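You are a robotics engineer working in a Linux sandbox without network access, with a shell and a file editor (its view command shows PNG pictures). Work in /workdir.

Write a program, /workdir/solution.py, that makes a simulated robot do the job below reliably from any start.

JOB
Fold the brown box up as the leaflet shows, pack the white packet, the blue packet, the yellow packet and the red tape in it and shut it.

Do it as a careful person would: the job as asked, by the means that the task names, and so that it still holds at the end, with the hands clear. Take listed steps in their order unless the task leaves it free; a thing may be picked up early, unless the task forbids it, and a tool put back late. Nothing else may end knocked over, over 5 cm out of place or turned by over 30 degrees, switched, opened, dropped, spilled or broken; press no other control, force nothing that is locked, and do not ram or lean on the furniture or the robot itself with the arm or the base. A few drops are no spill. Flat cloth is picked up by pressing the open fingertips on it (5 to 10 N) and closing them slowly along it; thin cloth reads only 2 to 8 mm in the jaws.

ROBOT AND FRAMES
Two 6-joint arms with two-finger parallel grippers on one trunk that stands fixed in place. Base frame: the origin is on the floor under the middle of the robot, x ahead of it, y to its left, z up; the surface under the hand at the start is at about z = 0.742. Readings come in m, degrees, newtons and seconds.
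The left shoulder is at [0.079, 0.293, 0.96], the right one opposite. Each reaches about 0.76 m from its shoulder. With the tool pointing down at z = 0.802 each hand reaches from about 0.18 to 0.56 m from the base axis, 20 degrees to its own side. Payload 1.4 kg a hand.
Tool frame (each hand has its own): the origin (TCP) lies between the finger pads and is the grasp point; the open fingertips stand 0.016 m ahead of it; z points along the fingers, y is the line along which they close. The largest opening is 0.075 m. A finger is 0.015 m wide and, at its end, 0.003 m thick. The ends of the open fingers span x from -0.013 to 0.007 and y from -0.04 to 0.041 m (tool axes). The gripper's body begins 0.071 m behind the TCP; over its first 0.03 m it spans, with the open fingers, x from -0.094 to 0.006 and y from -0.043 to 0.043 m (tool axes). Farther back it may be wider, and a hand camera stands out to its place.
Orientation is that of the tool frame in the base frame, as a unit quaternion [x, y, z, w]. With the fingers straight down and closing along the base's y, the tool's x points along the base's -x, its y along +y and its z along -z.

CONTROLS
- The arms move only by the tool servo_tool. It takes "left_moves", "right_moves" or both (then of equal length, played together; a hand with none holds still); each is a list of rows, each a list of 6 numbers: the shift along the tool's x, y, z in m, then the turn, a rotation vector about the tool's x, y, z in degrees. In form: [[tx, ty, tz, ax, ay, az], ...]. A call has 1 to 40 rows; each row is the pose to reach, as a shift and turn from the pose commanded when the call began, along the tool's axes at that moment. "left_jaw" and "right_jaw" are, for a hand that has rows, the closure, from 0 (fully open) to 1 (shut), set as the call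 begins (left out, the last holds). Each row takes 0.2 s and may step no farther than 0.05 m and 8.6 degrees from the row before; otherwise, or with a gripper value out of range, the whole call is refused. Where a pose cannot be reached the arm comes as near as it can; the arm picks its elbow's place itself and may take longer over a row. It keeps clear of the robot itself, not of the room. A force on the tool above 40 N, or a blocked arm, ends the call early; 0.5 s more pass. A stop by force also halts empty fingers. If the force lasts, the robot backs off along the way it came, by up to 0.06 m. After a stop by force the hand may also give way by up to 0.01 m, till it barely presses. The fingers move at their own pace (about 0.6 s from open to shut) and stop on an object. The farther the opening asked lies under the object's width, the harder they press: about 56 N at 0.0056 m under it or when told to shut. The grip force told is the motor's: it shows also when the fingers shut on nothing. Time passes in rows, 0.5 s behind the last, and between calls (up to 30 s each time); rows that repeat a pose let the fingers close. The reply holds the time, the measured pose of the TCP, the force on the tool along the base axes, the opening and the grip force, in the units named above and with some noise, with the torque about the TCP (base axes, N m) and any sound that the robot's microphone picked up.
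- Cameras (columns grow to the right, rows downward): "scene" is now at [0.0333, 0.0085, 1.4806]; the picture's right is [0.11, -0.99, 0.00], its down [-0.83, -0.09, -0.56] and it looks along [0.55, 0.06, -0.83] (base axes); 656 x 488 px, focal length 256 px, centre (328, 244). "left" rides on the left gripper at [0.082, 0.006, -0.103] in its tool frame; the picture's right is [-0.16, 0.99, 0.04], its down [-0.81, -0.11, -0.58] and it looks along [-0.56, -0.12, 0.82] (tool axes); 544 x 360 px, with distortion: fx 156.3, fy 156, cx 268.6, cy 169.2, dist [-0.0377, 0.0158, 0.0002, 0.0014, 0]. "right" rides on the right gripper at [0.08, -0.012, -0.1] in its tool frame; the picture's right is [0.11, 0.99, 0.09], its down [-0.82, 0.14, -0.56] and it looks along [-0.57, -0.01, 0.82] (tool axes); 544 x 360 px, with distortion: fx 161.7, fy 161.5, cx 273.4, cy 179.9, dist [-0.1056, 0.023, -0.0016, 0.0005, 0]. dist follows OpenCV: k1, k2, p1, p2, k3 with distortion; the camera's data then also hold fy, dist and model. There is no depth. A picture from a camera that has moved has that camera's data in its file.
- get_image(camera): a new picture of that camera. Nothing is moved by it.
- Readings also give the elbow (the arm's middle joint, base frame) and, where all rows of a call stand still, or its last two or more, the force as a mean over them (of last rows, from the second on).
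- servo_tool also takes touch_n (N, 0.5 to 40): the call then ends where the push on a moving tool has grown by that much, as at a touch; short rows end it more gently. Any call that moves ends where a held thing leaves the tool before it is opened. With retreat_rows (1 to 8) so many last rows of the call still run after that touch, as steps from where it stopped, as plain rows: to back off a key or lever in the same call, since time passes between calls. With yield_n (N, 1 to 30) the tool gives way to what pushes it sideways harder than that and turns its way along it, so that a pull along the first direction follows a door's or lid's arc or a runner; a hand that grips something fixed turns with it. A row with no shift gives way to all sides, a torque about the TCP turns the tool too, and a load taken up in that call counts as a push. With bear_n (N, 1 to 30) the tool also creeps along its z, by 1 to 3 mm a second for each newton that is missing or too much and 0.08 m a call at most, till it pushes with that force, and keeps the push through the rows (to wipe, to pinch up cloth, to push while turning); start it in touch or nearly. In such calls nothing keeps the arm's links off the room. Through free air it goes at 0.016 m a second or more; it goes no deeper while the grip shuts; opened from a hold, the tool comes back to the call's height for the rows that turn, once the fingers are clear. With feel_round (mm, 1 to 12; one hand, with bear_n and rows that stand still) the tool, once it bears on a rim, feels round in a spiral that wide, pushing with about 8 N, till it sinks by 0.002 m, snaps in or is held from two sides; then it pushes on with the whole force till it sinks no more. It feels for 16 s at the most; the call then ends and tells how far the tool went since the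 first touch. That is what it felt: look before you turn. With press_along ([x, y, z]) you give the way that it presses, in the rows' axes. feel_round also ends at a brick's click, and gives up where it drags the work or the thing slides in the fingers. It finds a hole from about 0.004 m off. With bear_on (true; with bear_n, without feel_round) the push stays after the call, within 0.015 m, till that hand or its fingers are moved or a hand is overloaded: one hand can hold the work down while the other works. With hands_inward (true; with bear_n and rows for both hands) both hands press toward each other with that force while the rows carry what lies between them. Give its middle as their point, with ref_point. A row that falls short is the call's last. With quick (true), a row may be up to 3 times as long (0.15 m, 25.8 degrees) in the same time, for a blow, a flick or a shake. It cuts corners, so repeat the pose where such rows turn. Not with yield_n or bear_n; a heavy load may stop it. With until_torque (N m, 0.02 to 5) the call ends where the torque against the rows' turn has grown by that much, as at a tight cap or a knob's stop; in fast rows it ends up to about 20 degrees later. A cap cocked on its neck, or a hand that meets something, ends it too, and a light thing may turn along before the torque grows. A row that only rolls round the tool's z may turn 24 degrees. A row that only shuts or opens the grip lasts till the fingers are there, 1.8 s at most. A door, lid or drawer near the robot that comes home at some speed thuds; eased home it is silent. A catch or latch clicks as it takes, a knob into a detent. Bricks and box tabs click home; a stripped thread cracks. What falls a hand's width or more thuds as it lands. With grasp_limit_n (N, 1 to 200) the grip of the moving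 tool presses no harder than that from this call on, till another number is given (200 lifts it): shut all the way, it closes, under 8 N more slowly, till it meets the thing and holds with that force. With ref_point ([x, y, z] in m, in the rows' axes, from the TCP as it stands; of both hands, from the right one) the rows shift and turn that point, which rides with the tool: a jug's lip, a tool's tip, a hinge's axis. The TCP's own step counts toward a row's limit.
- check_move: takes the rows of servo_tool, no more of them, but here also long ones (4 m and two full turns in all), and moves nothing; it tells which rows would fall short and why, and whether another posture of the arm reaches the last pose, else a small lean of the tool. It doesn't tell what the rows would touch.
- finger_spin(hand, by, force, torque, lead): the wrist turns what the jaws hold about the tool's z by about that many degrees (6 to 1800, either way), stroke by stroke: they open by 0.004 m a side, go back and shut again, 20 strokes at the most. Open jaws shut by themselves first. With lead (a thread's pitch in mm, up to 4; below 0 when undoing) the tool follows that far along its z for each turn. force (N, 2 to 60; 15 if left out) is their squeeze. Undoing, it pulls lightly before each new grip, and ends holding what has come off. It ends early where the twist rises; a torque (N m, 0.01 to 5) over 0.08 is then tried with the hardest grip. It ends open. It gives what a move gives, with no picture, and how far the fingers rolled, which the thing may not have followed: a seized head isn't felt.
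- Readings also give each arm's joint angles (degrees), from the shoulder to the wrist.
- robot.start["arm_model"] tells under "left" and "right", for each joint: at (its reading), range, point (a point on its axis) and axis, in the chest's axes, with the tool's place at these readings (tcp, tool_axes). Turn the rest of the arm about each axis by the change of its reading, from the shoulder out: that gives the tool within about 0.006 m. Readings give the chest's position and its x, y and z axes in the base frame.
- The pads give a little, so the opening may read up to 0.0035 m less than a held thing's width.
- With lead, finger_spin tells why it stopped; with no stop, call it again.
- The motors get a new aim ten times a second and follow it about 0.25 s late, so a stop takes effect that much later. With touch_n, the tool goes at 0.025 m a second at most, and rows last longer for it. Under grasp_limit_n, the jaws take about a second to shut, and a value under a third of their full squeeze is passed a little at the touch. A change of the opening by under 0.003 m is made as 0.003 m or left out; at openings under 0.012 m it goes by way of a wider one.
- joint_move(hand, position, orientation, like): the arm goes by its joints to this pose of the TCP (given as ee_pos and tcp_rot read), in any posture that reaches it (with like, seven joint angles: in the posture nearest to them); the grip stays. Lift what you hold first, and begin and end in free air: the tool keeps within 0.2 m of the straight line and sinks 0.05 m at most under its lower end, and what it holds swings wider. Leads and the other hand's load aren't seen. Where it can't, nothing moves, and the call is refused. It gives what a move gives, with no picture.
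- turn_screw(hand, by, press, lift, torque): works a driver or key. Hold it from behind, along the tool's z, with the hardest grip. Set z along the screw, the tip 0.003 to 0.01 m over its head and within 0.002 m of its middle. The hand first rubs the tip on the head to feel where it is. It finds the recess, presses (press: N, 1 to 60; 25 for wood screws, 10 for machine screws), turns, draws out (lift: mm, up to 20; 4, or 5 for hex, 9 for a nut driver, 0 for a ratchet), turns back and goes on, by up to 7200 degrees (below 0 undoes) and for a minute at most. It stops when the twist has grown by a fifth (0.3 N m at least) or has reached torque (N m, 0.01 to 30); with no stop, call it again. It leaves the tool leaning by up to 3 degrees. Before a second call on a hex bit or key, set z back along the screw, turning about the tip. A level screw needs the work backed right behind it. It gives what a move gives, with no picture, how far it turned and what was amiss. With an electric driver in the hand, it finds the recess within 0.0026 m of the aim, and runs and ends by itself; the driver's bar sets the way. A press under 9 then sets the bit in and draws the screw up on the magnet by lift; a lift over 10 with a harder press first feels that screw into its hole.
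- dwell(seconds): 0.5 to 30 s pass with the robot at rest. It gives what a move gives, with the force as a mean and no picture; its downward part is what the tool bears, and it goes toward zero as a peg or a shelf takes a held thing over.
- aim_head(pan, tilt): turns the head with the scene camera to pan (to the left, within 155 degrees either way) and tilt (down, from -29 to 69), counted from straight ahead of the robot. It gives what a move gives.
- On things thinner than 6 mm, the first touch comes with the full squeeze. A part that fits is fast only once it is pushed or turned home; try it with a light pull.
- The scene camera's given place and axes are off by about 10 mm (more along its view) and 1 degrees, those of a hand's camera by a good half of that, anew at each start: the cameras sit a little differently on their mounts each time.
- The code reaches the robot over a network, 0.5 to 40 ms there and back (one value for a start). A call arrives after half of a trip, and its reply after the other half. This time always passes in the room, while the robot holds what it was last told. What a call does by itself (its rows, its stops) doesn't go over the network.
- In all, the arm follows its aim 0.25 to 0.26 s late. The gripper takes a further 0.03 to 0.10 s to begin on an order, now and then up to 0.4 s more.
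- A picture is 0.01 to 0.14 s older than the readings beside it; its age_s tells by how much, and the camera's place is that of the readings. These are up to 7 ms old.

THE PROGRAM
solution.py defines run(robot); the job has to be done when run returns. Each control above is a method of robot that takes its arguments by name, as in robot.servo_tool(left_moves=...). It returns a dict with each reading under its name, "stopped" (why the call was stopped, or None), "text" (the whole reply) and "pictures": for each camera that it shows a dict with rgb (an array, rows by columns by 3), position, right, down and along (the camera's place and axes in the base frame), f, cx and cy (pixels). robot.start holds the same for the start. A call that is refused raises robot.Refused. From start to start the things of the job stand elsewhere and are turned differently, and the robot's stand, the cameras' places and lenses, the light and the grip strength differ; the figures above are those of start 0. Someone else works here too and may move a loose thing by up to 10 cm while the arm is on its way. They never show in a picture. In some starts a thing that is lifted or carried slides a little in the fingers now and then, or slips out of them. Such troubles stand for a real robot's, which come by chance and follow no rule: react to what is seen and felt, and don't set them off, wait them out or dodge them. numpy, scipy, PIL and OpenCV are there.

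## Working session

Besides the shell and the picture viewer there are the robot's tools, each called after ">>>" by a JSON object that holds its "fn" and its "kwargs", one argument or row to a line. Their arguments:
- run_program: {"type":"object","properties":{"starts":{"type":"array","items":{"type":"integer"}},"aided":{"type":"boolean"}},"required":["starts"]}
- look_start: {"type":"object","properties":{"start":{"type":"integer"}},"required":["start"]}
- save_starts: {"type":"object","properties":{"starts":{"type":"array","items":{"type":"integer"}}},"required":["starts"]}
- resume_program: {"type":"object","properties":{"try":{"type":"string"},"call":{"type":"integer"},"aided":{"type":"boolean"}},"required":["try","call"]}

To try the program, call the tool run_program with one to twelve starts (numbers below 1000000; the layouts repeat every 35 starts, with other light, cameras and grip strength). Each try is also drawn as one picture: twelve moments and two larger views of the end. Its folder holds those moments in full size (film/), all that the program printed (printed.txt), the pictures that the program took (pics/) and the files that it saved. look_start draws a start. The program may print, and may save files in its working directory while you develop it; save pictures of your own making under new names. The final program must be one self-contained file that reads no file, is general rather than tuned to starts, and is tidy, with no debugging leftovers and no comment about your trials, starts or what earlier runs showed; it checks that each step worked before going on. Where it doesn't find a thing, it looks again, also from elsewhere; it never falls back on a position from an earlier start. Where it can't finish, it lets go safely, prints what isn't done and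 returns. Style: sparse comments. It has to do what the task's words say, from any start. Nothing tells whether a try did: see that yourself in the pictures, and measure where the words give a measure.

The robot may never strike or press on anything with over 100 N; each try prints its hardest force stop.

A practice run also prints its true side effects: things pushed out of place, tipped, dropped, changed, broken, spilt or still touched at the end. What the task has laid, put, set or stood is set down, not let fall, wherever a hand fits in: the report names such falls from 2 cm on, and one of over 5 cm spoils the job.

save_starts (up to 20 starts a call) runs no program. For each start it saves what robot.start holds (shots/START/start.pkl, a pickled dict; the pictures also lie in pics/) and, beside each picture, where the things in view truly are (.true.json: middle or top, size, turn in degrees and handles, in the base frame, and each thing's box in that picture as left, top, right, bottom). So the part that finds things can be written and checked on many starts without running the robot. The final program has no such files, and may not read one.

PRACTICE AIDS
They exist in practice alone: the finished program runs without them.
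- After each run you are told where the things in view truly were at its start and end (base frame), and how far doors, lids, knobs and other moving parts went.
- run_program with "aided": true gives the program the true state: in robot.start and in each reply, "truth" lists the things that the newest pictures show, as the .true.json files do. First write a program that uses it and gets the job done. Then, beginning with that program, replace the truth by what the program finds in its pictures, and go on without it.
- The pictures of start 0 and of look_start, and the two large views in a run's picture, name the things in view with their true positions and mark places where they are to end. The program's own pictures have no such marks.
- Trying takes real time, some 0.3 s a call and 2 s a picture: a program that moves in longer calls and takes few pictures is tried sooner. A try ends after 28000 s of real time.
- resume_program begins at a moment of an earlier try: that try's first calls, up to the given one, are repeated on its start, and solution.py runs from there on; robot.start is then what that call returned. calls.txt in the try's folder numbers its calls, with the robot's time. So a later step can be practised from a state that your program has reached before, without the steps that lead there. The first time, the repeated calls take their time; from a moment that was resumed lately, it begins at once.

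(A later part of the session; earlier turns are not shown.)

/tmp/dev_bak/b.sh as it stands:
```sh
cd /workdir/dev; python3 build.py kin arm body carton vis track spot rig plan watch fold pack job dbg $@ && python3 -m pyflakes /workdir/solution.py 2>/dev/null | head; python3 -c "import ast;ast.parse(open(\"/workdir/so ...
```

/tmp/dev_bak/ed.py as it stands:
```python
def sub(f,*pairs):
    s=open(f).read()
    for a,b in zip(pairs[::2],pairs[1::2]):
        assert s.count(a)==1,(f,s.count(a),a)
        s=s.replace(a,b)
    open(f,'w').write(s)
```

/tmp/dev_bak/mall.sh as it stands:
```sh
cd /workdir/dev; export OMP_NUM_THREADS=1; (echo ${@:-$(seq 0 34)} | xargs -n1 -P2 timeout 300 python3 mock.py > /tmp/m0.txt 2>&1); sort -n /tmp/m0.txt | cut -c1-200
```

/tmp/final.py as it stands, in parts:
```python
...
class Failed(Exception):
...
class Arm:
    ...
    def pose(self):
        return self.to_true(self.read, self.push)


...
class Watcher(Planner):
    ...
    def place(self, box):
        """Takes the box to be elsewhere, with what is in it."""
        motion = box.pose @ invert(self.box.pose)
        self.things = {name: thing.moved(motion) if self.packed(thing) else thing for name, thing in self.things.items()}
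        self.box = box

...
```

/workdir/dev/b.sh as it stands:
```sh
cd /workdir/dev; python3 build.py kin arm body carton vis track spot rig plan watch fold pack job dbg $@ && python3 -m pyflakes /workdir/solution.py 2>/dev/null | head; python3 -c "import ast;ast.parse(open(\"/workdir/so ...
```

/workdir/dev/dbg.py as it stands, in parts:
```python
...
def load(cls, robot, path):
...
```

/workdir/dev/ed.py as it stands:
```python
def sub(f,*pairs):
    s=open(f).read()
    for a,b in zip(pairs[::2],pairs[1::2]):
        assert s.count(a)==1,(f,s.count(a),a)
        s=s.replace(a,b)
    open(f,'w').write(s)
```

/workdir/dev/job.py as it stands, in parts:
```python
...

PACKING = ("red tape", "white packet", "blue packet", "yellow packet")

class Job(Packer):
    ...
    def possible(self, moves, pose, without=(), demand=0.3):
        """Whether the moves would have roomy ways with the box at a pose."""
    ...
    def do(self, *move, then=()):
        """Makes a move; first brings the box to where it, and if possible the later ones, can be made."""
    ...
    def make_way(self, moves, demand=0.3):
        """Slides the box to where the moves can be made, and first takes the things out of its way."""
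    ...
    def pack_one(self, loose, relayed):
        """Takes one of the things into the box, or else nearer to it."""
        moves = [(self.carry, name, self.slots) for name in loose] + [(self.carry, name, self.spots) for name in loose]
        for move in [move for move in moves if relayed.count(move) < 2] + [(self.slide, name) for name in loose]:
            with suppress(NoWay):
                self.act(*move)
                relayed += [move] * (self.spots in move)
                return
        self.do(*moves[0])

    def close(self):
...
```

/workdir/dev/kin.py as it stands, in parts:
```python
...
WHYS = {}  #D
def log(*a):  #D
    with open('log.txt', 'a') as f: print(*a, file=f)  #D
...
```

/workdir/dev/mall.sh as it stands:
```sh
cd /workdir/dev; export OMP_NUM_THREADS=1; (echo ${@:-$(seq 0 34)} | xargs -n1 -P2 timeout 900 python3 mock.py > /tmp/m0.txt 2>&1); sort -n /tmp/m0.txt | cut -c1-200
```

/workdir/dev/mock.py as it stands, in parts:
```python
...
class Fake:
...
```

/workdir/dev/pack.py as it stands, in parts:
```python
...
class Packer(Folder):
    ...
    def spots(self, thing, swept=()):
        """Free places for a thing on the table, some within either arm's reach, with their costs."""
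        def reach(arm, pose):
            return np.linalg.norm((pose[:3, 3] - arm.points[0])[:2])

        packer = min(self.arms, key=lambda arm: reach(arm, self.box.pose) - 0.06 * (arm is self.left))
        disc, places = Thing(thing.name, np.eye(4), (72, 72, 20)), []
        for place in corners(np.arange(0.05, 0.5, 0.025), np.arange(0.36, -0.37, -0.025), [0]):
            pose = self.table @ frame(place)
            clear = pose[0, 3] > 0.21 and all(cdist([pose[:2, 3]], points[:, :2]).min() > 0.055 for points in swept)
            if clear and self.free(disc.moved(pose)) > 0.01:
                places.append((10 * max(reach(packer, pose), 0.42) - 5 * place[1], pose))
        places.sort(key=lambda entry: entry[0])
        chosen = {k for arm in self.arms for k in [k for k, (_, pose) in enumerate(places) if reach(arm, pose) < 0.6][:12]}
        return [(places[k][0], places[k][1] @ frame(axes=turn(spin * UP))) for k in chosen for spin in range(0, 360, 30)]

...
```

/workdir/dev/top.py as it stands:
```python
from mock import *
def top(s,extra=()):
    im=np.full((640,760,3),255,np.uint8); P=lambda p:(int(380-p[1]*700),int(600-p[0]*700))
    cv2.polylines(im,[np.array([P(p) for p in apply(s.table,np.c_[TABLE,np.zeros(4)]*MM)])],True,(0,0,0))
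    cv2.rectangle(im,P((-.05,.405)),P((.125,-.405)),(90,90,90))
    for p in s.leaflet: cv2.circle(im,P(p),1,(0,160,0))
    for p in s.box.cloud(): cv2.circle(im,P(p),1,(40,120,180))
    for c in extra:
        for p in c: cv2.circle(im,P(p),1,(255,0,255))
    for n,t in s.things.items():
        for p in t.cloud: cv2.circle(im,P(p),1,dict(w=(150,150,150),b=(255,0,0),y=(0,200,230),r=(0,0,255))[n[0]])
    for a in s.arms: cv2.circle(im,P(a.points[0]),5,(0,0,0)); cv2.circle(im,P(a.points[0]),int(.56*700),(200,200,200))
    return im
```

View /workdir/view/a.png

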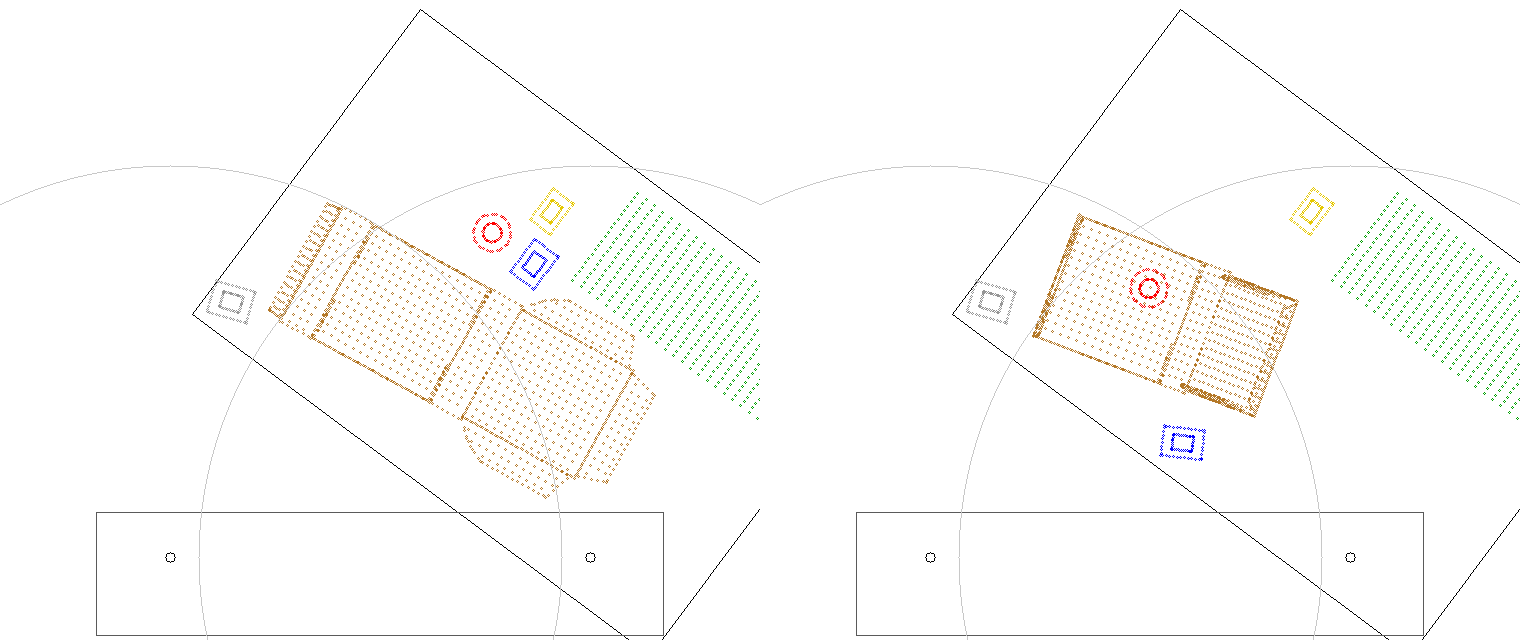

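```bash
cd /workdir/dev; cat > e_.py <<'E'
from ed import sub
sub('pack.py','''        packer = min(self.arms, key=lambda arm: reach(arm, self.box.pose) - 0.06 * (arm is self.left))
''','''        packers = self.arms if swept else [min(self.arms, key=lambda arm: reach(arm, self.box.pose) - 0.06 * (arm is self.left))]
''','''                places.append((10 * max(reach(packer, pose), 0.42) - 5 * place[1], pose))
''','''                places.append((10 * max(min(reach(arm, pose) for arm in packers), 0.42, 0.74 - pose[0, 3]) - 5 * place[1], pose))
''')
E
python3 e_.py; cat > t10.py <<'E'
from top import *
s=load(Mock,None,'m/46'); s.robot=Fake(None); s.whim=0
t=s.things['yellow packet']
print([tuple(np.round(p[:2,3]*1000)) for c,p in s.spots(t)[::12]].__repr__().replace('np.float64',''))
for m in ((s.carry,t.name,s.slots),(s.carry,t.name,s.spots),(s.slide,t.name)):
    WHYS.clear(); print(s.possible([m],s.box.pose,demand=0.),WHYS)
E
python3 t10.py
```

```text
[((599.0), (65.0)), ((584.0), (45.0)), ((574.0), (-10.0)), ((559.0), (-30.0)), ((579.0), (-45.0)), ((564.0), (-65.0)), ((549.0), (-85.0)), ((599.0), (-60.0)), ((584.0), (-80.0)), ((534.0), (-105.0)), ((220.0), (-151.0)), ((569.0), (-100.0)), ((520.0), (-125.0)), ((604.0), (-95.0)), ((265.0), (-216.0)), ((230.0), (-221.0)), ((285.0), (-231.0)), ((250.0), (-236.0)), ((215.0), (-241.0)), ((305.0), (-246.0)), ((270.0), (-251.0)), ((235.0), (-256.0))]
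False {'reach': 128, 'things0': 16, 'leaflet0': 16}
False {'reach': 128, 'things0': 16, 'leaflet0': 16}
False {'reach': 68, 'leaflet1': 10, 'things0': 132, 'leaflet0': 6, 'things2': 2, 'table0': 6, 'table1': 1}
```

```bash
cd /workdir/dev; cat > e_.py <<'E'
from ed import sub
sub('job.py','''        moves = [(self.carry, name, self.slots) for name in loose] + [(self.carry, name, self.spots) for name in loose]
        for move in [move for move in moves if relayed.count(move) < 2] + [(self.slide, name) for name in loose]:
''','''        moves = [(self.carry, name, places) for places in (self.slots, self.spots) for name in loose]
        moves = [move for move in moves if relayed.count(move) < 2] + [(self.slide, name) for name in loose]
        for move in moves:
''','''        self.do(*moves[0])
''','''        if not any(self.make_way([move], 0.15) for move in moves):
            raise Failed("no hand gets at the " + " or the ".join(loose))
''')
E
python3 e_.py; bash b.sh aided x2; (bash mall.sh 51 86 68 103 121 138 > /tmp/m1.txt 2>&1 &)
```

```text
(no output)
```

>>> {"fn": "run_program", "kwargs": {
  "starts": [249,463,256,260,263,265,268,269,271,272],
  "aided": true
}}

```text
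start 249: the program ran to its end; ended at 1590 s after 757 calls; force stops 2, the hardest at 40 N; side effects: none; picture: runs/105_start249/film.png
truly, at the start (base frame, m): brown box middle [0.393, -0.143, 0.75], turned 168.0 degrees; white packet middle [0.421, 0.098, 0.76], turned -165.0 degrees; brown box inside top [0.392, -0.144, 0.752], turned 168.0 degrees; blue packet middle [0.313, 0.122, 0.759], turned 141.0 degrees; yellow packet middle [0.442, 0.166, 0.759], turned -8.0 degrees; red tape middle [0.593, 0.143, 0.758], turned 104.0 degrees; polishing case middle [0.243, 0.525, 0.786], turned -91.0 degrees; brown box right side middle [0.278, -0.118, 0.75], turned to 0.0 degrees (shut 90.0, open 0.0); brown box right back ear middle [0.253, -0.237, 0.75], turned to 0.0 degrees (shut 90.0, open 0.0); brown box back wall middle [0.367, -0.262, 0.75], turned to -0.0 degrees (shut 90.0, open 0.0); brown box right front ear middle [0.304, 0.002, 0.75], turned to -0.0 degrees (shut 90.0, open 0.0); oil bottle middle [0.404, 0.349, 0.787], turned -82.0 degrees; brown box front wall middle [0.418, -0.023, 0.75], turned to -0.0 degrees (shut 90.0, open 0.0); brown polish bar middle [0.436, 0.437, 0.761], turned -100.0 degrees; large buffing wheel middle [0.254, 0.286, 0.756], turned -91.0 degrees; small buffing wheel middle [0.328, 0.301, 0.756], turned -99.0 degrees
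truly, at the end (base frame, m): brown box middle [0.393, -0.04, 0.75], turned 171.0 degrees; brown box inside top [0.393, -0.042, 0.752], turned 171.0 degrees; polishing case middle [0.243, 0.525, 0.786], turned -91.0 degrees; green polish bar middle [0.433, 0.558, 0.761], turned -97.0 degrees; large buffing wheel middle [0.254, 0.286, 0.756], turned -91.0 degrees; oil bottle middle [0.404, 0.349, 0.787], turned -82.0 degrees; brown polish bar middle [0.436, 0.437, 0.761], turned -100.0 degrees; small buffing wheel middle [0.328, 0.301, 0.756], turned -99.0 degrees; wax tin middle [0.451, 0.629, 0.762], turned -39.0 degrees; white polish bar middle [0.477, 0.498, 0.761], turned -102.0 degrees; knurled nut middle [0.405, 0.284, 0.756], turned 139.0 degrees
truly, parts that move: brown box right side turns from 90 (shut) to 0 (open) degrees: 0 at the start, 0 to 145.2 on the way, 89.8 at the end; brown box right back ear turns from 90 (shut) to 0 (open) degrees: 0 at the start, -20.5 to 153.8 on the way, 89.5 at the end; brown box back wall turns from 90 (shut) to 0 (open) degrees: -0 at the start, -0.6 to 90.5 on the way, 87.7 at the end; brown box right front ear turns from 90 (shut) to 0 (open) degrees: -0 at the start, -20.2 to 150.4 on the way, 89.6 at the end; brown box front wall turns from 90 (shut) to 0 (open) degrees: -0 at the start, -0.1 to 90.6 on the way, 89.5 at the end; brown box wall top turns from 90 (shut) to 0 (open) degrees: -0 at the start, -0 to 98.1 on the way, 94.4 at the end; brown box left side turns from 90 (shut) to 0 (open) degrees: 0 at the start, 0 to 146.1 on the way, 89.7 at the end; brown box inner wall turns from 90 (shut) to 0 (open) degrees: 0 at the start, -1 to 110.3 on the way, 84.9 at the end

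start 463: the program ran to its end; ended at 1586 s after 783 calls; force stops 0; side effects: none; picture: runs/105_start463/film.png
truly, at the start (base frame, m): brown box middle [0.487, -0.079, 0.742], turned 177.0 degrees; white packet middle [0.372, 0.233, 0.751], turned -66.0 degrees; brown box inside top [0.487, -0.081, 0.743], turned 177.0 degrees; blue packet middle [0.368, 0.155, 0.751], turned -19.0 degrees; yellow packet middle [0.555, 0.274, 0.75], turned 45.0 degrees; red tape middle [0.577, 0.193, 0.75], turned -51.0 degrees; brown box right side middle [0.37, -0.072, 0.742], turned to 0.0 degrees (shut 90.0, open 0.0); brown box right back ear middle [0.364, -0.194, 0.742], turned to 0.0 degrees (shut 90.0, open 0.0); brown box right front ear middle [0.378, 0.05, 0.742], turned to -0.0 degrees (shut 90.0, open 0.0); large buffing wheel middle [0.311, 0.354, 0.747], turned -104.0 degrees; small buffing wheel middle [0.4, 0.339, 0.747], turned -54.0 degrees; medium buffing wheel middle [0.211, 0.359, 0.747], turned -81.0 degrees; brown box back wall middle [0.48, -0.201, 0.742], turned to -0.0 degrees (shut 90.0, open 0.0); oil bottle middle [0.449, 0.413, 0.778], turned -90.0 degrees; brown box front wall middle [0.495, 0.043, 0.742], turned to -0.0 degrees (shut 90.0, open 0.0); brown box right lid wing middle [0.366, -0.315, 0.742], turned to 0.0 degrees (shut 90.0, open 0.0)
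truly, at the end (base frame, m): brown box middle [0.428, -0.008, 0.742], turned 180.0 degrees; polishing case middle [0.305, 0.602, 0.777], turned -90.0 degrees; medium buffing wheel middle [0.211, 0.359, 0.747], turned -81.0 degrees; large buffing wheel middle [0.311, 0.354, 0.747], turned -104.0 degrees; oil bottle middle [0.449, 0.413, 0.778], turned -90.0 degrees; small buffing wheel middle [0.4, 0.339, 0.747], turned -54.0 degrees; green polish bar middle [0.48, 0.641, 0.752], turned -93.0 degrees; white polish bar middle [0.504, 0.584, 0.752], turned -73.0 degrees; brown polish bar middle [0.519, 0.472, 0.752], turned -114.0 degrees; knurled nut middle [0.518, 0.395, 0.748], turned 133.0 degrees; wax tin middle [0.495, 0.704, 0.753], turned -65.0 degrees
truly, parts that move: brown box right side turns from 90 (shut) to 0 (open) degrees: 0 at the start, 0 to 145.5 on the way, 90.1 at the end; brown box right back ear turns from 90 (shut) to 0 (open) degrees: 0 at the start, -21.4 to 153.2 on the way, 89.5 at the end; brown box right front ear turns from 90 (shut) to 0 (open) degrees: -0 at the start, -21.1 to 149.1 on the way, 89.6 at the end; brown box back wall turns from 90 (shut) to 0 (open) degrees: -0 at the start, -0.4 to 90.5 on the way, 87.7 at the end; brown box front wall turns from 90 (shut) to 0 (open) degrees: -0 at the start, -0.1 to 91.4 on the way, 89.5 at the end; brown box right lid wing turns from 90 (shut) to 0 (open) degrees: 0 at the start, 0 to 161.7 on the way, 95 at the end; brown box wall top turns from 90 (shut) to 0 (open) degrees: -0 at the start, -0.1 to 97.7 on the way, 80.3 at the end; brown box inner wall turns from 90 (shut) to 0 (open) degrees: 0 at the start, 0 to 108.5 on the way, 98.8 at the end

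start 256: the program ran to its end; ended at 1940 s after 868 calls; force stops 0; side effects: none; picture: runs/105_start256/film.png
truly, at the start (base frame, m): brown box middle [0.353, -0.222, 0.737], turned -178.0 degrees; white packet middle [0.469, 0.031, 0.747], turned -86.0 degrees; brown box inside top [0.353, -0.224, 0.739], turned -178.0 degrees; blue packet middle [0.423, 0.141, 0.746], turned -23.0 degrees; yellow packet middle [0.59, 0.116, 0.746], turned 100.0 degrees; red tape middle [0.342, 0.101, 0.745], turned -73.0 degrees; brown box right side middle [0.236, -0.227, 0.737], turned to 0.0 degrees (shut 90.0, open 0.0); brown box front wall middle [0.348, -0.1, 0.737], turned to -0.0 degrees (shut 90.0, open 0.0); brown box back wall middle [0.358, -0.344, 0.737], turned to -0.0 degrees (shut 90.0, open 0.0); brown box left side middle [0.47, -0.217, 0.737], turned to 0.0 degrees (shut 90.0, open 0.0); brown box wall top middle [0.346, -0.071, 0.737], turned to -0.0 degrees (shut 90.0, open 0.0); brown box right front ear middle [0.231, -0.105, 0.737], turned to -0.0 degrees (shut 90.0, open 0.0); brown box right back ear middle [0.241, -0.349, 0.737], turned to 0.0 degrees (shut 90.0, open 0.0); brown box inner wall middle [0.345, -0.042, 0.737], turned to 0.0 degrees (shut 90.0, open 0.0); brown box left front ear middle [0.464, -0.094, 0.737], turned to -0.0 degrees (shut 90.0, open 0.0); brown box left back ear middle [0.475, -0.338, 0.737], turned to 0.0 degrees (shut 90.0, open 0.0)
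truly, at the end (base frame, m): brown box middle [0.422, -0.13, 0.737], turned 177.0 degrees; polishing case middle [0.208, 0.556, 0.773], turned -97.0 degrees; oil bottle middle [0.335, 0.366, 0.774], turned -46.0 degrees; white polish bar middle [0.398, 0.488, 0.748], turned -90.0 degrees; medium buffing wheel middle [0.181, 0.298, 0.743], turned -137.0 degrees; large buffing wheel middle [0.261, 0.29, 0.743], turned -118.0 degrees; green polish bar middle [0.449, 0.555, 0.748], turned -80.0 degrees; brown polish bar middle [0.446, 0.42, 0.748], turned -59.0 degrees; wax tin middle [0.444, 0.624, 0.749], turned -104.0 degrees; knurled nut middle [0.403, 0.345, 0.743], turned 59.0 degrees; small buffing wheel middle [0.346, 0.251, 0.743], turned -126.0 degrees; brown box right back ear middle [0.354, -0.22, 0.763], turned to 89.5 degrees (shut 90.0, open 0.0); brown box back wall middle [0.416, -0.228, 0.763], turned to 87.7 degrees (shut 90.0, open 0.0)
truly, parts that move: brown box right side turns from 90 (shut) to 0 (open) degrees: 0 at the start, 0 to 141.4 on the way, 89.7 at the end; brown box front wall turns from 90 (shut) to 0 (open) degrees: -0 at the start, -0.1 to 90.7 on the way, 89.5 at the end; brown box back wall turns from 90 (shut) to 0 (open) degrees: -0 at the start, -0.3 to 90.5 on the way, 87.7 at the end; brown box left side turns from 90 (shut) to 0 (open) degrees: 0 at the start, 0 to 141.6 on the way, 90 at the end; brown box wall top turns from 90 (shut) to 0 (open) degrees: -0 at the start, -0.1 to 98.1 on the way, 94.3 at the end; brown box right front ear turns from 90 (shut) to 0 (open) degrees: -0 at the start, -11.1 to 151.2 on the way, 89.6 at the end; brown box right back ear turns from 90 (shut) to 0 (open) degrees: 0 at the start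, -11.4 to 157.3 on the way, 89.5 at the end; brown box inner wall turns from 90 (shut) to 0 (open) degrees: 0 at the start, -0.3 to 110.3 on the way, 84.9 at the end

start 260: the program ran to its end; ended at 1799 s after 835 calls; force stops 0; side effects: none; picture: runs/105_start260/film.png
truly, at the start (base frame, m): brown box middle [0.485, -0.212, 0.742], turned 167.0 degrees; white packet middle [0.522, 0.101, 0.752], turned -173.0 degrees; brown box inside top [0.484, -0.214, 0.744], turned 167.0 degrees; blue packet middle [0.621, 0.098, 0.751], turned -4.0 degrees; yellow packet middle [0.362, 0.107, 0.751], turned 71.0 degrees; red tape middle [0.604, 0.162, 0.75], turned -126.0 degrees; white polish bar middle [0.429, 0.507, 0.753], turned -89.0 degrees; brown box right side middle [0.371, -0.186, 0.742], turned to 0.0 degrees (shut 90.0, open 0.0); polishing case middle [0.226, 0.542, 0.778], turned -85.0 degrees; green polish bar middle [0.434, 0.574, 0.753], turned -68.0 degrees; brown box right front ear middle [0.398, -0.067, 0.742], turned to -0.0 degrees (shut 90.0, open 0.0); brown polish bar middle [0.435, 0.421, 0.753], turned -67.0 degrees; wax tin middle [0.398, 0.684, 0.754], turned -67.0 degrees; brown box right back ear middle [0.344, -0.305, 0.742], turned to 0.0 degrees (shut 90.0, open 0.0); oil bottle middle [0.47, 0.352, 0.779], turned -116.0 degrees; small buffing wheel middle [0.399, 0.331, 0.748], turned -43.0 degrees
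truly, at the end (base frame, m): brown box middle [0.403, -0.032, 0.742], turned -173.0 degrees; polishing case middle [0.226, 0.542, 0.778], turned -85.0 degrees; white polish bar middle [0.429, 0.507, 0.753], turned -89.0 degrees; green polish bar middle [0.434, 0.574, 0.753], turned -68.0 degrees; brown polish bar middle [0.435, 0.421, 0.753], turned -67.0 degrees; wax tin middle [0.398, 0.684, 0.754], turned -67.0 degrees; medium buffing wheel middle [0.2, 0.259, 0.748], turned -85.0 degrees; large buffing wheel middle [0.284, 0.267, 0.748], turned -85.0 degrees; small buffing wheel middle [0.399, 0.331, 0.748], turned -43.0 degrees; oil bottle middle [0.47, 0.352, 0.779], turned -116.0 degrees; knurled nut middle [0.46, 0.267, 0.748], turned 44.0 degrees
truly, parts that move: brown box right side turns from 90 (shut) to 0 (open) degrees: 0 at the start, 0 to 143.8 on the way, 89.9 at the end; brown box right front ear turns from 90 (shut) to 0 (open) degrees: -0 at the start, -16.5 to 148.9 on the way, 89.6 at the end; brown box right back ear turns from 90 (shut) to 0 (open) degrees: 0 at the start, -16.8 to 155.5 on the way, 89.5 at the end; brown box front wall turns from 90 (shut) to 0 (open) degrees: -0 at the start, -0.1 to 91.7 on the way, 89.5 at the end; brown box wall top turns from 90 (shut) to 0 (open) degrees: -0 at the start, -0 to 97.3 on the way, 94.3 at the end; brown box inner wall turns from 90 (shut) to 0 (open) degrees: 0 at the start, 0 to 107.9 on the way, 84.9 at the end; brown box back wall turns from 90 (shut) to 0 (open) degrees: -0 at the start, -0.6 to 90.5 on the way, 87.7 at the end; brown box right lid wing turns from 90 (shut) to 0 (open) degrees: 0 at the start, 0 to 162.7 on the way, 95.9 at the end

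start 263: the program ran to its end; ended at 1437 s after 687 calls; force stops 1, the hardest at 40 N; side effects: none; picture: runs/105_start263/film.png
truly, at the start (base frame, m): brown box middle [0.468, -0.077, 0.744], turned 167.0 degrees; white packet middle [0.606, 0.258, 0.754], turned -155.0 degrees; brown box inside top [0.467, -0.079, 0.746], turned 167.0 degrees; blue packet middle [0.535, 0.242, 0.753], turned -81.0 degrees; yellow packet middle [0.387, 0.157, 0.753], turned -120.0 degrees; red tape middle [0.392, 0.252, 0.752], turned 152.0 degrees; brown box right side middle [0.353, -0.052, 0.744], turned to 0.0 degrees (shut 90.0, open 0.0); large buffing wheel middle [0.296, 0.362, 0.75], turned -66.0 degrees; medium buffing wheel middle [0.197, 0.373, 0.75], turned -64.0 degrees; brown box right back ear middle [0.327, -0.171, 0.744], turned to 0.0 degrees (shut 90.0, open 0.0); small buffing wheel middle [0.406, 0.37, 0.75], turned -92.0 degrees; brown box right front ear middle [0.38, 0.067, 0.744], turned to -0.0 degrees (shut 90.0, open 0.0); brown box back wall middle [0.441, -0.197, 0.744], turned to -0.0 degrees (shut 90.0, open 0.0); brown box front wall middle [0.494, 0.042, 0.744], turned to -0.0 degrees (shut 90.0, open 0.0); knurled nut middle [0.497, 0.401, 0.75], turned 66.0 degrees; brown box wall top middle [0.5, 0.07, 0.744], turned to -0.0 degrees (shut 90.0, open 0.0)
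truly, at the end (base frame, m): polishing case middle [0.255, 0.638, 0.78], turned -90.0 degrees; medium buffing wheel middle [0.197, 0.373, 0.75], turned -64.0 degrees; large buffing wheel middle [0.296, 0.362, 0.75], turned -66.0 degrees; white polish bar middle [0.437, 0.615, 0.755], turned -83.0 degrees; small buffing wheel middle [0.406, 0.37, 0.75], turned -92.0 degrees; oil bottle middle [0.498, 0.461, 0.781], turned -106.0 degrees; brown polish bar middle [0.493, 0.537, 0.755], turned -120.0 degrees; green polish bar middle [0.443, 0.695, 0.755], turned -92.0 degrees; knurled nut middle [0.497, 0.401, 0.75], turned 66.0 degrees; wax tin middle [0.472, 0.758, 0.756], turned -57.0 degrees
truly, parts that move: brown box right side turns from 90 (shut) to 0 (open) degrees: 0 at the start, 0 to 140.9 on the way, 89.9 at the end; brown box right back ear turns from 90 (shut) to 0 (open) degrees: 0 at the start, -10.2 to 152.1 on the way, 89.5 at the end; brown box right front ear turns from 90 (shut) to 0 (open) degrees: -0 at the start, -9.9 to 150.1 on the way, 89.6 at the end; brown box back wall turns from 90 (shut) to 0 (open) degrees: -0 at the start, -0.5 to 90.5 on the way, 87.7 at the end; brown box front wall turns from 90 (shut) to 0 (open) degrees: -0 at the start, -0.4 to 91 on the way, 89.5 at the end; brown box wall top turns from 90 (shut) to 0 (open) degrees: -0 at the start, -0.5 to 98.3 on the way, 94.4 at the end; brown box right lid wing turns from 90 (shut) to 0 (open) degrees: 0 at the start, 0 to 162.6 on the way, 95.6 at the end; brown box lid flap turns from 90 (shut) to 0 (open) degrees: 0 at the start, 0 to 97.6 on the way, 85.3 at the end

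start 265: the program ran to its end; ended at 1621 s after 776 calls; force stops 0; side effects: none; picture: runs/105_start265/film.png
truly, at the start (base frame, m): brown box middle [0.367, -0.163, 0.737], turned 169.0 degrees; white packet middle [0.31, 0.204, 0.747], turned -81.0 degrees; brown box inside top [0.367, -0.165, 0.739], turned 169.0 degrees; blue packet middle [0.28, 0.097, 0.746], turned -81.0 degrees; yellow packet middle [0.41, 0.111, 0.746], turned 25.0 degrees; red tape middle [0.614, 0.103, 0.745], turned -145.0 degrees; brown box front wall middle [0.39, -0.043, 0.737], turned to -0.0 degrees (shut 90.0, open 0.0); brown box right front ear middle [0.275, -0.021, 0.737], turned to -0.0 degrees (shut 90.0, open 0.0); brown box right side middle [0.252, -0.141, 0.737], turned to 0.0 degrees (shut 90.0, open 0.0); brown box wall top middle [0.396, -0.015, 0.737], turned to -0.0 degrees (shut 90.0, open 0.0); brown box inner wall middle [0.401, 0.013, 0.737], turned to 0.0 degrees (shut 90.0, open 0.0); knurled nut middle [0.39, 0.246, 0.743], turned 66.0 degrees; brown box left front ear middle [0.505, -0.065, 0.737], turned to -0.0 degrees (shut 90.0, open 0.0); brown box left side middle [0.482, -0.186, 0.737], turned to 0.0 degrees (shut 90.0, open 0.0); small buffing wheel middle [0.319, 0.282, 0.743], turned -93.0 degrees; brown box back wall middle [0.344, -0.284, 0.737], turned to -0.0 degrees (shut 90.0, open 0.0)
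truly, at the end (base frame, m): brown box middle [0.403, -0.017, 0.737], turned 173.0 degrees; polishing case middle [0.235, 0.541, 0.773], turned -97.0 degrees; white polish bar middle [0.433, 0.516, 0.748], turned -90.0 degrees; brown polish bar middle [0.426, 0.429, 0.748], turned -104.0 degrees; large buffing wheel middle [0.239, 0.285, 0.743], turned -93.0 degrees; green polish bar middle [0.462, 0.59, 0.748], turned -44.0 degrees; small buffing wheel middle [0.319, 0.282, 0.743], turned -93.0 degrees; wax tin middle [0.425, 0.688, 0.749], turned -79.0 degrees; oil bottle middle [0.43, 0.318, 0.774], turned -107.0 degrees; knurled nut middle [0.39, 0.246, 0.743], turned 66.0 degrees
truly, parts that move: brown box front wall turns from 90 (shut) to 0 (open) degrees: -0 at the start, -0.1 to 91.9 on the way, 89.5 at the end; brown box right front ear turns from 90 (shut) to 0 (open) degrees: -0 at the start, -13.6 to 152 on the way, 89.6 at the end; brown box right side turns from 90 (shut) to 0 (open) degrees: 0 at the start, 0 to 142.5 on the way, 90 at the end; brown box wall top turns from 90 (shut) to 0 (open) degrees: -0 at the start, -0.1 to 97.1 on the way, 93.8 at the end; brown box inner wall turns from 90 (shut) to 0 (open) degrees: 0 at the start, 0 to 110.1 on the way, 85.5 at the end; brown box left front ear turns from 90 (shut) to 0 (open) degrees: -0 at the start, -12.4 to 154.3 on the way, 89.6 at the end; brown box left side turns from 90 (shut) to 0 (open) degrees: 0 at the start, 0 to 142 on the way, 89.7 at the end; brown box back wall turns from 90 (shut) to 0 (open) degrees: -0 at the start, -0.3 to 90.5 on the way, 87.7 at the end

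start 268: the program ran to its end; ended at 1878 s after 881 calls; force stops 2, the hardest at 40 N; side effects: none; picture: runs/105_start268/film.png
truly, at the start (base frame, m): brown box middle [0.367, -0.153, 0.746], turned -175.0 degrees; white packet middle [0.596, 0.111, 0.756], turned -4.0 degrees; brown box inside top [0.367, -0.155, 0.748], turned -175.0 degrees; blue packet middle [0.346, 0.144, 0.755], turned 177.0 degrees; yellow packet middle [0.556, 0.225, 0.755], turned -113.0 degrees; red tape middle [0.447, 0.11, 0.754], turned -127.0 degrees; brown box inner wall middle [0.351, 0.026, 0.746], turned to 0.0 degrees (shut 90.0, open 0.0); brown box back wall middle [0.377, -0.275, 0.746], turned to -0.0 degrees (shut 90.0, open 0.0); brown box right side middle [0.25, -0.163, 0.746], turned to 0.0 degrees (shut 90.0, open 0.0); brown box wall top middle [0.354, -0.002, 0.746], turned to -0.0 degrees (shut 90.0, open 0.0); brown box left side middle [0.483, -0.143, 0.746], turned to 0.0 degrees (shut 90.0, open 0.0); brown box right back ear middle [0.261, -0.284, 0.746], turned to 0.0 degrees (shut 90.0, open 0.0); brown box front wall middle [0.356, -0.031, 0.746], turned to -0.0 degrees (shut 90.0, open 0.0); brown box left back ear middle [0.494, -0.264, 0.746], turned to 0.0 degrees (shut 90.0, open 0.0); small buffing wheel middle [0.29, 0.288, 0.752], turned -67.0 degrees; brown box right front ear middle [0.239, -0.041, 0.746], turned to -0.0 degrees (shut 90.0, open 0.0)
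truly, at the end (base frame, m): brown box middle [0.43, -0.026, 0.746], turned 175.0 degrees; polishing case middle [0.173, 0.536, 0.782], turned -86.0 degrees; white polish bar middle [0.349, 0.529, 0.757], turned -84.0 degrees; brown polish bar middle [0.355, 0.443, 0.757], turned -51.0 degrees; green polish bar middle [0.387, 0.601, 0.757], turned -87.0 degrees; oil bottle middle [0.393, 0.378, 0.783], turned -79.0 degrees; large buffing wheel middle [0.203, 0.3, 0.752], turned -86.0 degrees; wax tin middle [0.325, 0.736, 0.758], turned -54.0 degrees; small buffing wheel middle [0.29, 0.288, 0.752], turned -67.0 degrees; knurled nut middle [0.365, 0.322, 0.752], turned 98.0 degrees; polishing kit leaflet middle [0.576, 0.558, 0.878], turned -85.0 degrees
truly, parts that move: brown box inner wall turns from 90 (shut) to 0 (open) degrees: 0 at the start, -0.4 to 107.6 on the way, 98.1 at the end; brown box back wall turns from 90 (shut) to 0 (open) degrees: -0 at the start, -0.6 to 90.5 on the way, 87.7 at the end; brown box right side turns from 90 (shut) to 0 (open) degrees: 0 at the start, 0 to 147.1 on the way, 89.9 at the end; brown box wall top turns from 90 (shut) to 0 (open) degrees: -0 at the start, -0 to 98.2 on the way, 81 at the end; brown box left side turns from 90 (shut) to 0 (open) degrees: 0 at the start, 0 to 148.6 on the way, 89.6 at the end; brown box right back ear turns from 90 (shut) to 0 (open) degrees: 0 at the start, -25.6 to 156 on the way, 89.5 at the end; brown box front wall turns from 90 (shut) to 0 (open) degrees: -0 at the start, -0.4 to 90.6 on the way, 89.5 at the end; brown box left back ear turns from 90 (shut) to 0 (open) degrees: 0 at the start, -29 to 151.6 on the way, 89.7 at the end

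start 269: the program ran to its end; ended at 1561 s after 708 calls; force stops 1, the hardest at 40 N; side effects: polish kit leaflet was pushed out of place; picture: runs/105_start269/film.png
truly, at the start (base frame, m): brown box middle [0.419, -0.126, 0.746], turned 179.0 degrees; white packet middle [0.44, 0.168, 0.756], turned 125.0 degrees; brown box inside top [0.419, -0.128, 0.748], turned 179.0 degrees; blue packet middle [0.275, 0.188, 0.755], turned 6.0 degrees; yellow packet middle [0.469, 0.25, 0.755], turned 62.0 degrees; red tape middle [0.628, 0.15, 0.754], turned -126.0 degrees; brown box right front ear middle [0.304, -0.001, 0.746], turned to -0.0 degrees (shut 90.0, open 0.0); brown box right side middle [0.302, -0.124, 0.746], turned to 0.0 degrees (shut 90.0, open 0.0); brown box front wall middle [0.421, -0.004, 0.746], turned to -0.0 degrees (shut 90.0, open 0.0); brown box wall top middle [0.422, 0.025, 0.746], turned to -0.0 degrees (shut 90.0, open 0.0); brown box inner wall middle [0.423, 0.053, 0.746], turned to 0.0 degrees (shut 90.0, open 0.0); knurled nut middle [0.343, 0.303, 0.752], turned 78.0 degrees; small buffing wheel middle [0.287, 0.347, 0.752], turned -100.0 degrees; brown box right back ear middle [0.299, -0.246, 0.746], turned to 0.0 degrees (shut 90.0, open 0.0); large buffing wheel middle [0.212, 0.338, 0.752], turned -70.0 degrees; oil bottle middle [0.414, 0.395, 0.783], turned -102.0 degrees
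truly, at the end (base frame, m): brown box middle [0.417, -0.011, 0.746], turned 179.0 degrees; polishing case middle [0.17, 0.578, 0.782], turned -86.0 degrees; green polish bar middle [0.335, 0.606, 0.757], turned -86.0 degrees; white polish bar middle [0.36, 0.548, 0.757], turned -77.0 degrees; large buffing wheel middle [0.212, 0.338, 0.752], turned -70.0 degrees; brown polish bar middle [0.376, 0.464, 0.757], turned -75.0 degrees; small buffing wheel middle [0.287, 0.347, 0.752], turned -100.0 degrees; oil bottle middle [0.414, 0.395, 0.783], turned -102.0 degrees; knurled nut middle [0.343, 0.303, 0.752], turned 78.0 degrees; polishing kit leaflet middle [0.552, 0.525, 0.877], turned -60.0 degrees
truly, parts that move: brown box right front ear turns from 90 (shut) to 0 (open) degrees: -0 at the start, -22.9 to 152.8 on the way, 89.6 at the end; brown box right side turns from 90 (shut) to 0 (open) degrees: 0 at the start, 0 to 146.3 on the way, 89.9 at the end; brown box front wall turns from 90 (shut) to 0 (open) degrees: -0 at the start, -0.5 to 91.7 on the way, 89.5 at the end; brown box wall top turns from 90 (shut) to 0 (open) degrees: -0 at the start, -0.7 to 97.8 on the way, 94.3 at the end; brown box inner wall turns from 90 (shut) to 0 (open) degrees: 0 at the start, -0.1 to 108.9 on the way, 85.2 at the end; brown box right back ear turns from 90 (shut) to 0 (open) degrees: 0 at the start, -23.2 to 155.1 on the way, 89.5 at the end; brown box right lid wing turns from 90 (shut) to 0 (open) degrees: 0 at the start, 0 to 163.3 on the way, 95.9 at the end; brown box lid flap turns from 90 (shut) to 0 (open) degrees: 0 at the start, 0 to 101.3 on the way, 85 at the end

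start 271: the program ran to its end; ended at 1886 s after 880 calls; force stops 0; side effects: none; picture: runs/105_start271/film.png
truly, at the start (base frame, m): brown box middle [0.463, -0.198, 0.736], turned -179.0 degrees; white packet middle [0.499, 0.121, 0.745], turned 150.0 degrees; brown box inside top [0.463, -0.199, 0.737], turned -179.0 degrees; blue packet middle [0.618, 0.082, 0.745], turned -101.0 degrees; yellow packet middle [0.357, 0.173, 0.744], turned 138.0 degrees; red tape middle [0.373, 0.055, 0.744], turned 34.0 degrees; small buffing wheel middle [0.353, 0.247, 0.741], turned -68.0 degrees; large buffing wheel middle [0.277, 0.25, 0.741], turned -71.0 degrees; brown box right front ear middle [0.343, -0.078, 0.736], turned to -0.0 degrees (shut 90.0, open 0.0); brown box inner wall middle [0.459, -0.018, 0.736], turned to 0.0 degrees (shut 90.0, open 0.0); brown box right side middle [0.346, -0.2, 0.736], turned to 0.0 degrees (shut 90.0, open 0.0); brown box wall top middle [0.459, -0.046, 0.736], turned to -0.0 degrees (shut 90.0, open 0.0); brown box front wall middle [0.46, -0.075, 0.736], turned to -0.0 degrees (shut 90.0, open 0.0); medium buffing wheel middle [0.169, 0.255, 0.741], turned -110.0 degrees; knurled nut middle [0.473, 0.278, 0.742], turned 63.0 degrees; brown box right back ear middle [0.349, -0.322, 0.736], turned to 0.0 degrees (shut 90.0, open 0.0)
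truly, at the end (base frame, m): brown box inside top [0.411, -0.111, 0.737], turned -178.0 degrees; polishing case middle [0.247, 0.498, 0.771], turned -87.0 degrees; brown polish bar middle [0.419, 0.405, 0.746], turned -54.0 degrees; green polish bar middle [0.445, 0.554, 0.746], turned -100.0 degrees; wax tin middle [0.405, 0.694, 0.747], turned -132.0 degrees; white polish bar middle [0.48, 0.493, 0.746], turned -91.0 degrees; large buffing wheel middle [0.277, 0.25, 0.741], turned -71.0 degrees; oil bottle middle [0.476, 0.345, 0.772], turned -127.0 degrees; small buffing wheel middle [0.353, 0.247, 0.741], turned -68.0 degrees; brown box right back ear middle [0.352, -0.205, 0.761], turned to 89.5 degrees (shut 90.0, open 0.0)
truly, parts that move: brown box right front ear turns from 90 (shut) to 0 (open) degrees: -0 at the start, -15.2 to 152.6 on the way, 89.6 at the end; brown box inner wall turns from 90 (shut) to 0 (open) degrees: 0 at the start, -0.3 to 109.4 on the way, 86.6 at the end; brown box right side turns from 90 (shut) to 0 (open) degrees: 0 at the start, 0 to 143.3 on the way, 89.6 at the end; brown box wall top turns from 90 (shut) to 0 (open) degrees: -0 at the start, -0.7 to 98.3 on the way, 92.7 at the end; brown box front wall turns from 90 (shut) to 0 (open) degrees: -0 at the start, -0.1 to 90.8 on the way, 89.5 at the end; brown box right back ear turns from 90 (shut) to 0 (open) degrees: 0 at the start, -15.8 to 156.4 on the way, 89.5 at the end; brown box back wall turns from 90 (shut) to 0 (open) degrees: -0 at the start, -0.6 to 90.5 on the way, 87.7 at the end; brown box right lid wing turns from 90 (shut) to 0 (open) degrees: 0 at the start, 0 to 160.1 on the way, 93.8 at the end

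start 272: the program ran to its end; ended at 1556 s after 761 calls; force stops 0; side effects: none; picture: runs/105_start272/film.png
truly, at the start (base frame, m): brown box middle [0.485, -0.175, 0.748], turned -177.0 degrees; white packet middle [0.521, 0.155, 0.758], turned 177.0 degrees; brown box inside top [0.485, -0.176, 0.75], turned -177.0 degrees; blue packet middle [0.349, 0.194, 0.757], turned 2.0 degrees; yellow packet middle [0.672, 0.119, 0.757], turned 52.0 degrees; red tape middle [0.336, 0.126, 0.756], turned -28.0 degrees; small buffing wheel middle [0.346, 0.265, 0.754], turned -84.0 degrees; brown box right front ear middle [0.363, -0.057, 0.748], turned to -0.0 degrees (shut 90.0, open 0.0); large buffing wheel middle [0.271, 0.296, 0.754], turned -77.0 degrees; knurled nut middle [0.459, 0.259, 0.754], turned 85.0 degrees; oil bottle middle [0.439, 0.336, 0.785], turned -46.0 degrees; brown box right side middle [0.368, -0.18, 0.748], turned to 0.0 degrees (shut 90.0, open 0.0); medium buffing wheel middle [0.177, 0.269, 0.754], turned -86.0 degrees; brown box front wall middle [0.48, -0.052, 0.748], turned to -0.0 degrees (shut 90.0, open 0.0); brown box wall top middle [0.479, -0.024, 0.748], turned to -0.0 degrees (shut 90.0, open 0.0); brown box inner wall middle [0.477, 0.005, 0.748], turned to 0.0 degrees (shut 90.0, open 0.0)
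truly, at the end (base frame, m): brown box middle [0.432, -0.019, 0.748], turned 176.0 degrees; polishing case middle [0.247, 0.537, 0.784], turned -91.0 degrees; white polish bar middle [0.413, 0.496, 0.759], turned -67.0 degrees; green polish bar middle [0.442, 0.558, 0.759], turned -86.0 degrees; large buffing wheel middle [0.271, 0.296, 0.754], turned -77.0 degrees; medium buffing wheel middle [0.177, 0.269, 0.754], turned -86.0 degrees; wax tin middle [0.444, 0.675, 0.76], turned -50.0 degrees; oil bottle middle [0.439, 0.336, 0.785], turned -46.0 degrees; brown polish bar middle [0.485, 0.449, 0.759], turned -52.0 degrees; small buffing wheel middle [0.346, 0.265, 0.754], turned -84.0 degrees; knurled nut middle [0.459, 0.259, 0.754], turned 85.0 degrees
truly, parts that move: brown box right front ear turns from 90 (shut) to 0 (open) degrees: -0 at the start, -10.5 to 148.9 on the way, 89.6 at the end; brown box right side turns from 90 (shut) to 0 (open) degrees: 0 at the start, 0 to 141.1 on the way, 89.9 at the end; brown box front wall turns from 90 (shut) to 0 (open) degrees: -0 at the start, -0.1 to 91.9 on the way, 89.5 at the end; brown box wall top turns from 90 (shut) to 0 (open) degrees: -0 at the start, -0 to 98.1 on the way, 80.3 at the end; brown box inner wall turns from 90 (shut) to 0 (open) degrees: 0 at the start, -0.5 to 107.8 on the way, 98.8 at the end; brown box right back ear turns from 90 (shut) to 0 (open) degrees: 0 at the start, -10.8 to 154.8 on the way, 89.5 at the end; brown box right lid wing turns from 90 (shut) to 0 (open) degrees: 0 at the start, 0 to 163.2 on the way, 96 at the end; brown box left front ear turns from 90 (shut) to 0 (open) degrees: -0 at the start, -19.8 to 150.8 on the way, 89.6 at the end
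```

```bash
cd /workdir/dev; cat /tmp/m1.txt | cut -c1-160; cat > sum.py <<'E'
import sys,glob,re,collections
for d in sorted(glob.glob(f'/workdir/runs/{sys.argv[1]}_*')):
    T=open(d+'/log.txt').read(); L=T.split('\n')
    sb=[]; last=''
    for l in L:
        if re.match(r'\d+ ',l): last=' '.join(l.split()[:3])[:22]
        if 'SETBACK' in l: sb.append(last+': '+l.split('SETBACK ')[1].replace('the ',''))
        if re.search('leant|thud|crack|slip',l): sb.append(last+': !'+l[-70:])
        if 'travel lacks -' in l and float(l.split()[2])<-.3: sb.append(last+': '+l.strip())
    see=[l for l in L if ' see' in l]
    n=collections.Counter(l.split()[1] for l in L if re.match(r'\d+ ',l))
    print(d[-3:],re.findall(r'(?m)^blank (.*)',T),T.count('\nsurvey'),dict((k,v) for k,v in n.items() if k in('drag','carry','slide','shut','press_lid','stroke','mend_front')),see[-1].strip() if see else '',[l[:150] for l in L if l[:3] in('END','DON')],open(d+'/printed.txt').read()[:200])
    for s in sb: print('     ',s)
E
python3 sum.py 105
```

```text
51 360s drags 6 carries 9 slides 1 lacks 2 ok
68 247s drags 4 carries 6 slides 2 lacks 1 ok
86 263s drags 8 carries 7 slides 0 lacks 1 ok
103 201s drags 3 carries 6 slides 2 lacks 2 ok
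121 757s drags 4 carries 11 slides 3 lacks 10 ok
138 143s drags 5 carries 5 slides 5 lacks 0 ok
249 ['0.72'] 1 {'stroke': 24, 'drag': 2, 'carry': 4, 'shut': 1} 756 see2 0.75 bw=94/88 lid=87/94 flap=106/85!?32 ['DONE 757 1589.8'] 
      83 stroke right: right hand was stopped
      162 stroke left: right hand was stopped
256 ['0.62'] 1 {'stroke': 25, 'drag': 9, 'carry': 4, 'shut': 1} 867 see2 0.82 bw=93/88 lid=89/94 flap=99/85!?32 Rw=84/94! ['DONE 868 1939.7'] 
260 ['0.53'] 1 {'stroke': 23, 'drag': 3, 'carry': 4, 'shut': 1} 834 see2 0.81 bw=94/88 lid=87/94 flap=106/85!?32 ['DONE 835 1799.2'] 
      372 roll_front l(-45,0: inner wall jams
263 ['0.64'] 1 {'stroke': 20, 'drag': 2, 'carry': 4, 'shut': 1} 686 see3 0.86 bw=91/88 lid=90/94 flap=72/85! ['DONE 687 1436.7'] 
      250 stroke inner: left hand was stopped
265 ['0.80'] 1 {'stroke': 20, 'drag': 3, 'carry': 5, 'shut': 1} 775 see2 0.80 bw=93/88 lid=88/94 flap=70/85! ['DONE 776 1620.9'] 
      337 roll_front l(0,0,-: inner wall jams
268 ['0.39', '0.49'] 1 {'stroke': 27, 'drag': 8, 'carry': 4, 'shut': 1} 879 see2 0.81 bw=94/88 lid=89/94 flap=71/85! ['DONE 881 1877.6'] 
      59 stroke left: right hand was stopped
      74 stroke left: right hand was stopped
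269 ['0.79'] 1 {'stroke': 19, 'drag': 2, 'carry': 5, 'shut': 1} 707 see2 0.80 bw=91/88 lid=90/94 flap=72/85! ['DONE 708 1560.6'] 
      131 stroke left: right hand was stopped
271 ['0.74'] 1 {'stroke': 26, 'drag': 8, 'carry': 5, 'shut': 1} 879 see2 0.81 POSE!-4,1/0 bw=89/88 lid=93/94 flap=69/85! ['DONE 880 1886.0'] 
      766 carry white: white packet is not seen under hand
272 ['0.82'] 1 {'stroke': 20, 'drag': 2, 'carry': 5, 'slide': 1, 'shut': 1} 760 see2 0.78 bw=92/88 lid=89/94 flap=72/85! ['DONE 761 1555.9'] 
      324 roll_front l(-45,0: inner wall jams
      669 carry yellow: yellow packet is not seen under hand
463 ['0.82'] 1 {'stroke': 22, 'drag': 2, 'carry': 5, 'shut': 1} 782 see4 0.77 bw=91/88 lid=90/94 flap=83/85 LBe=81 ['DONE 783 1586.2'] 
      691 carry yellow: yellow packet is not carried off
```

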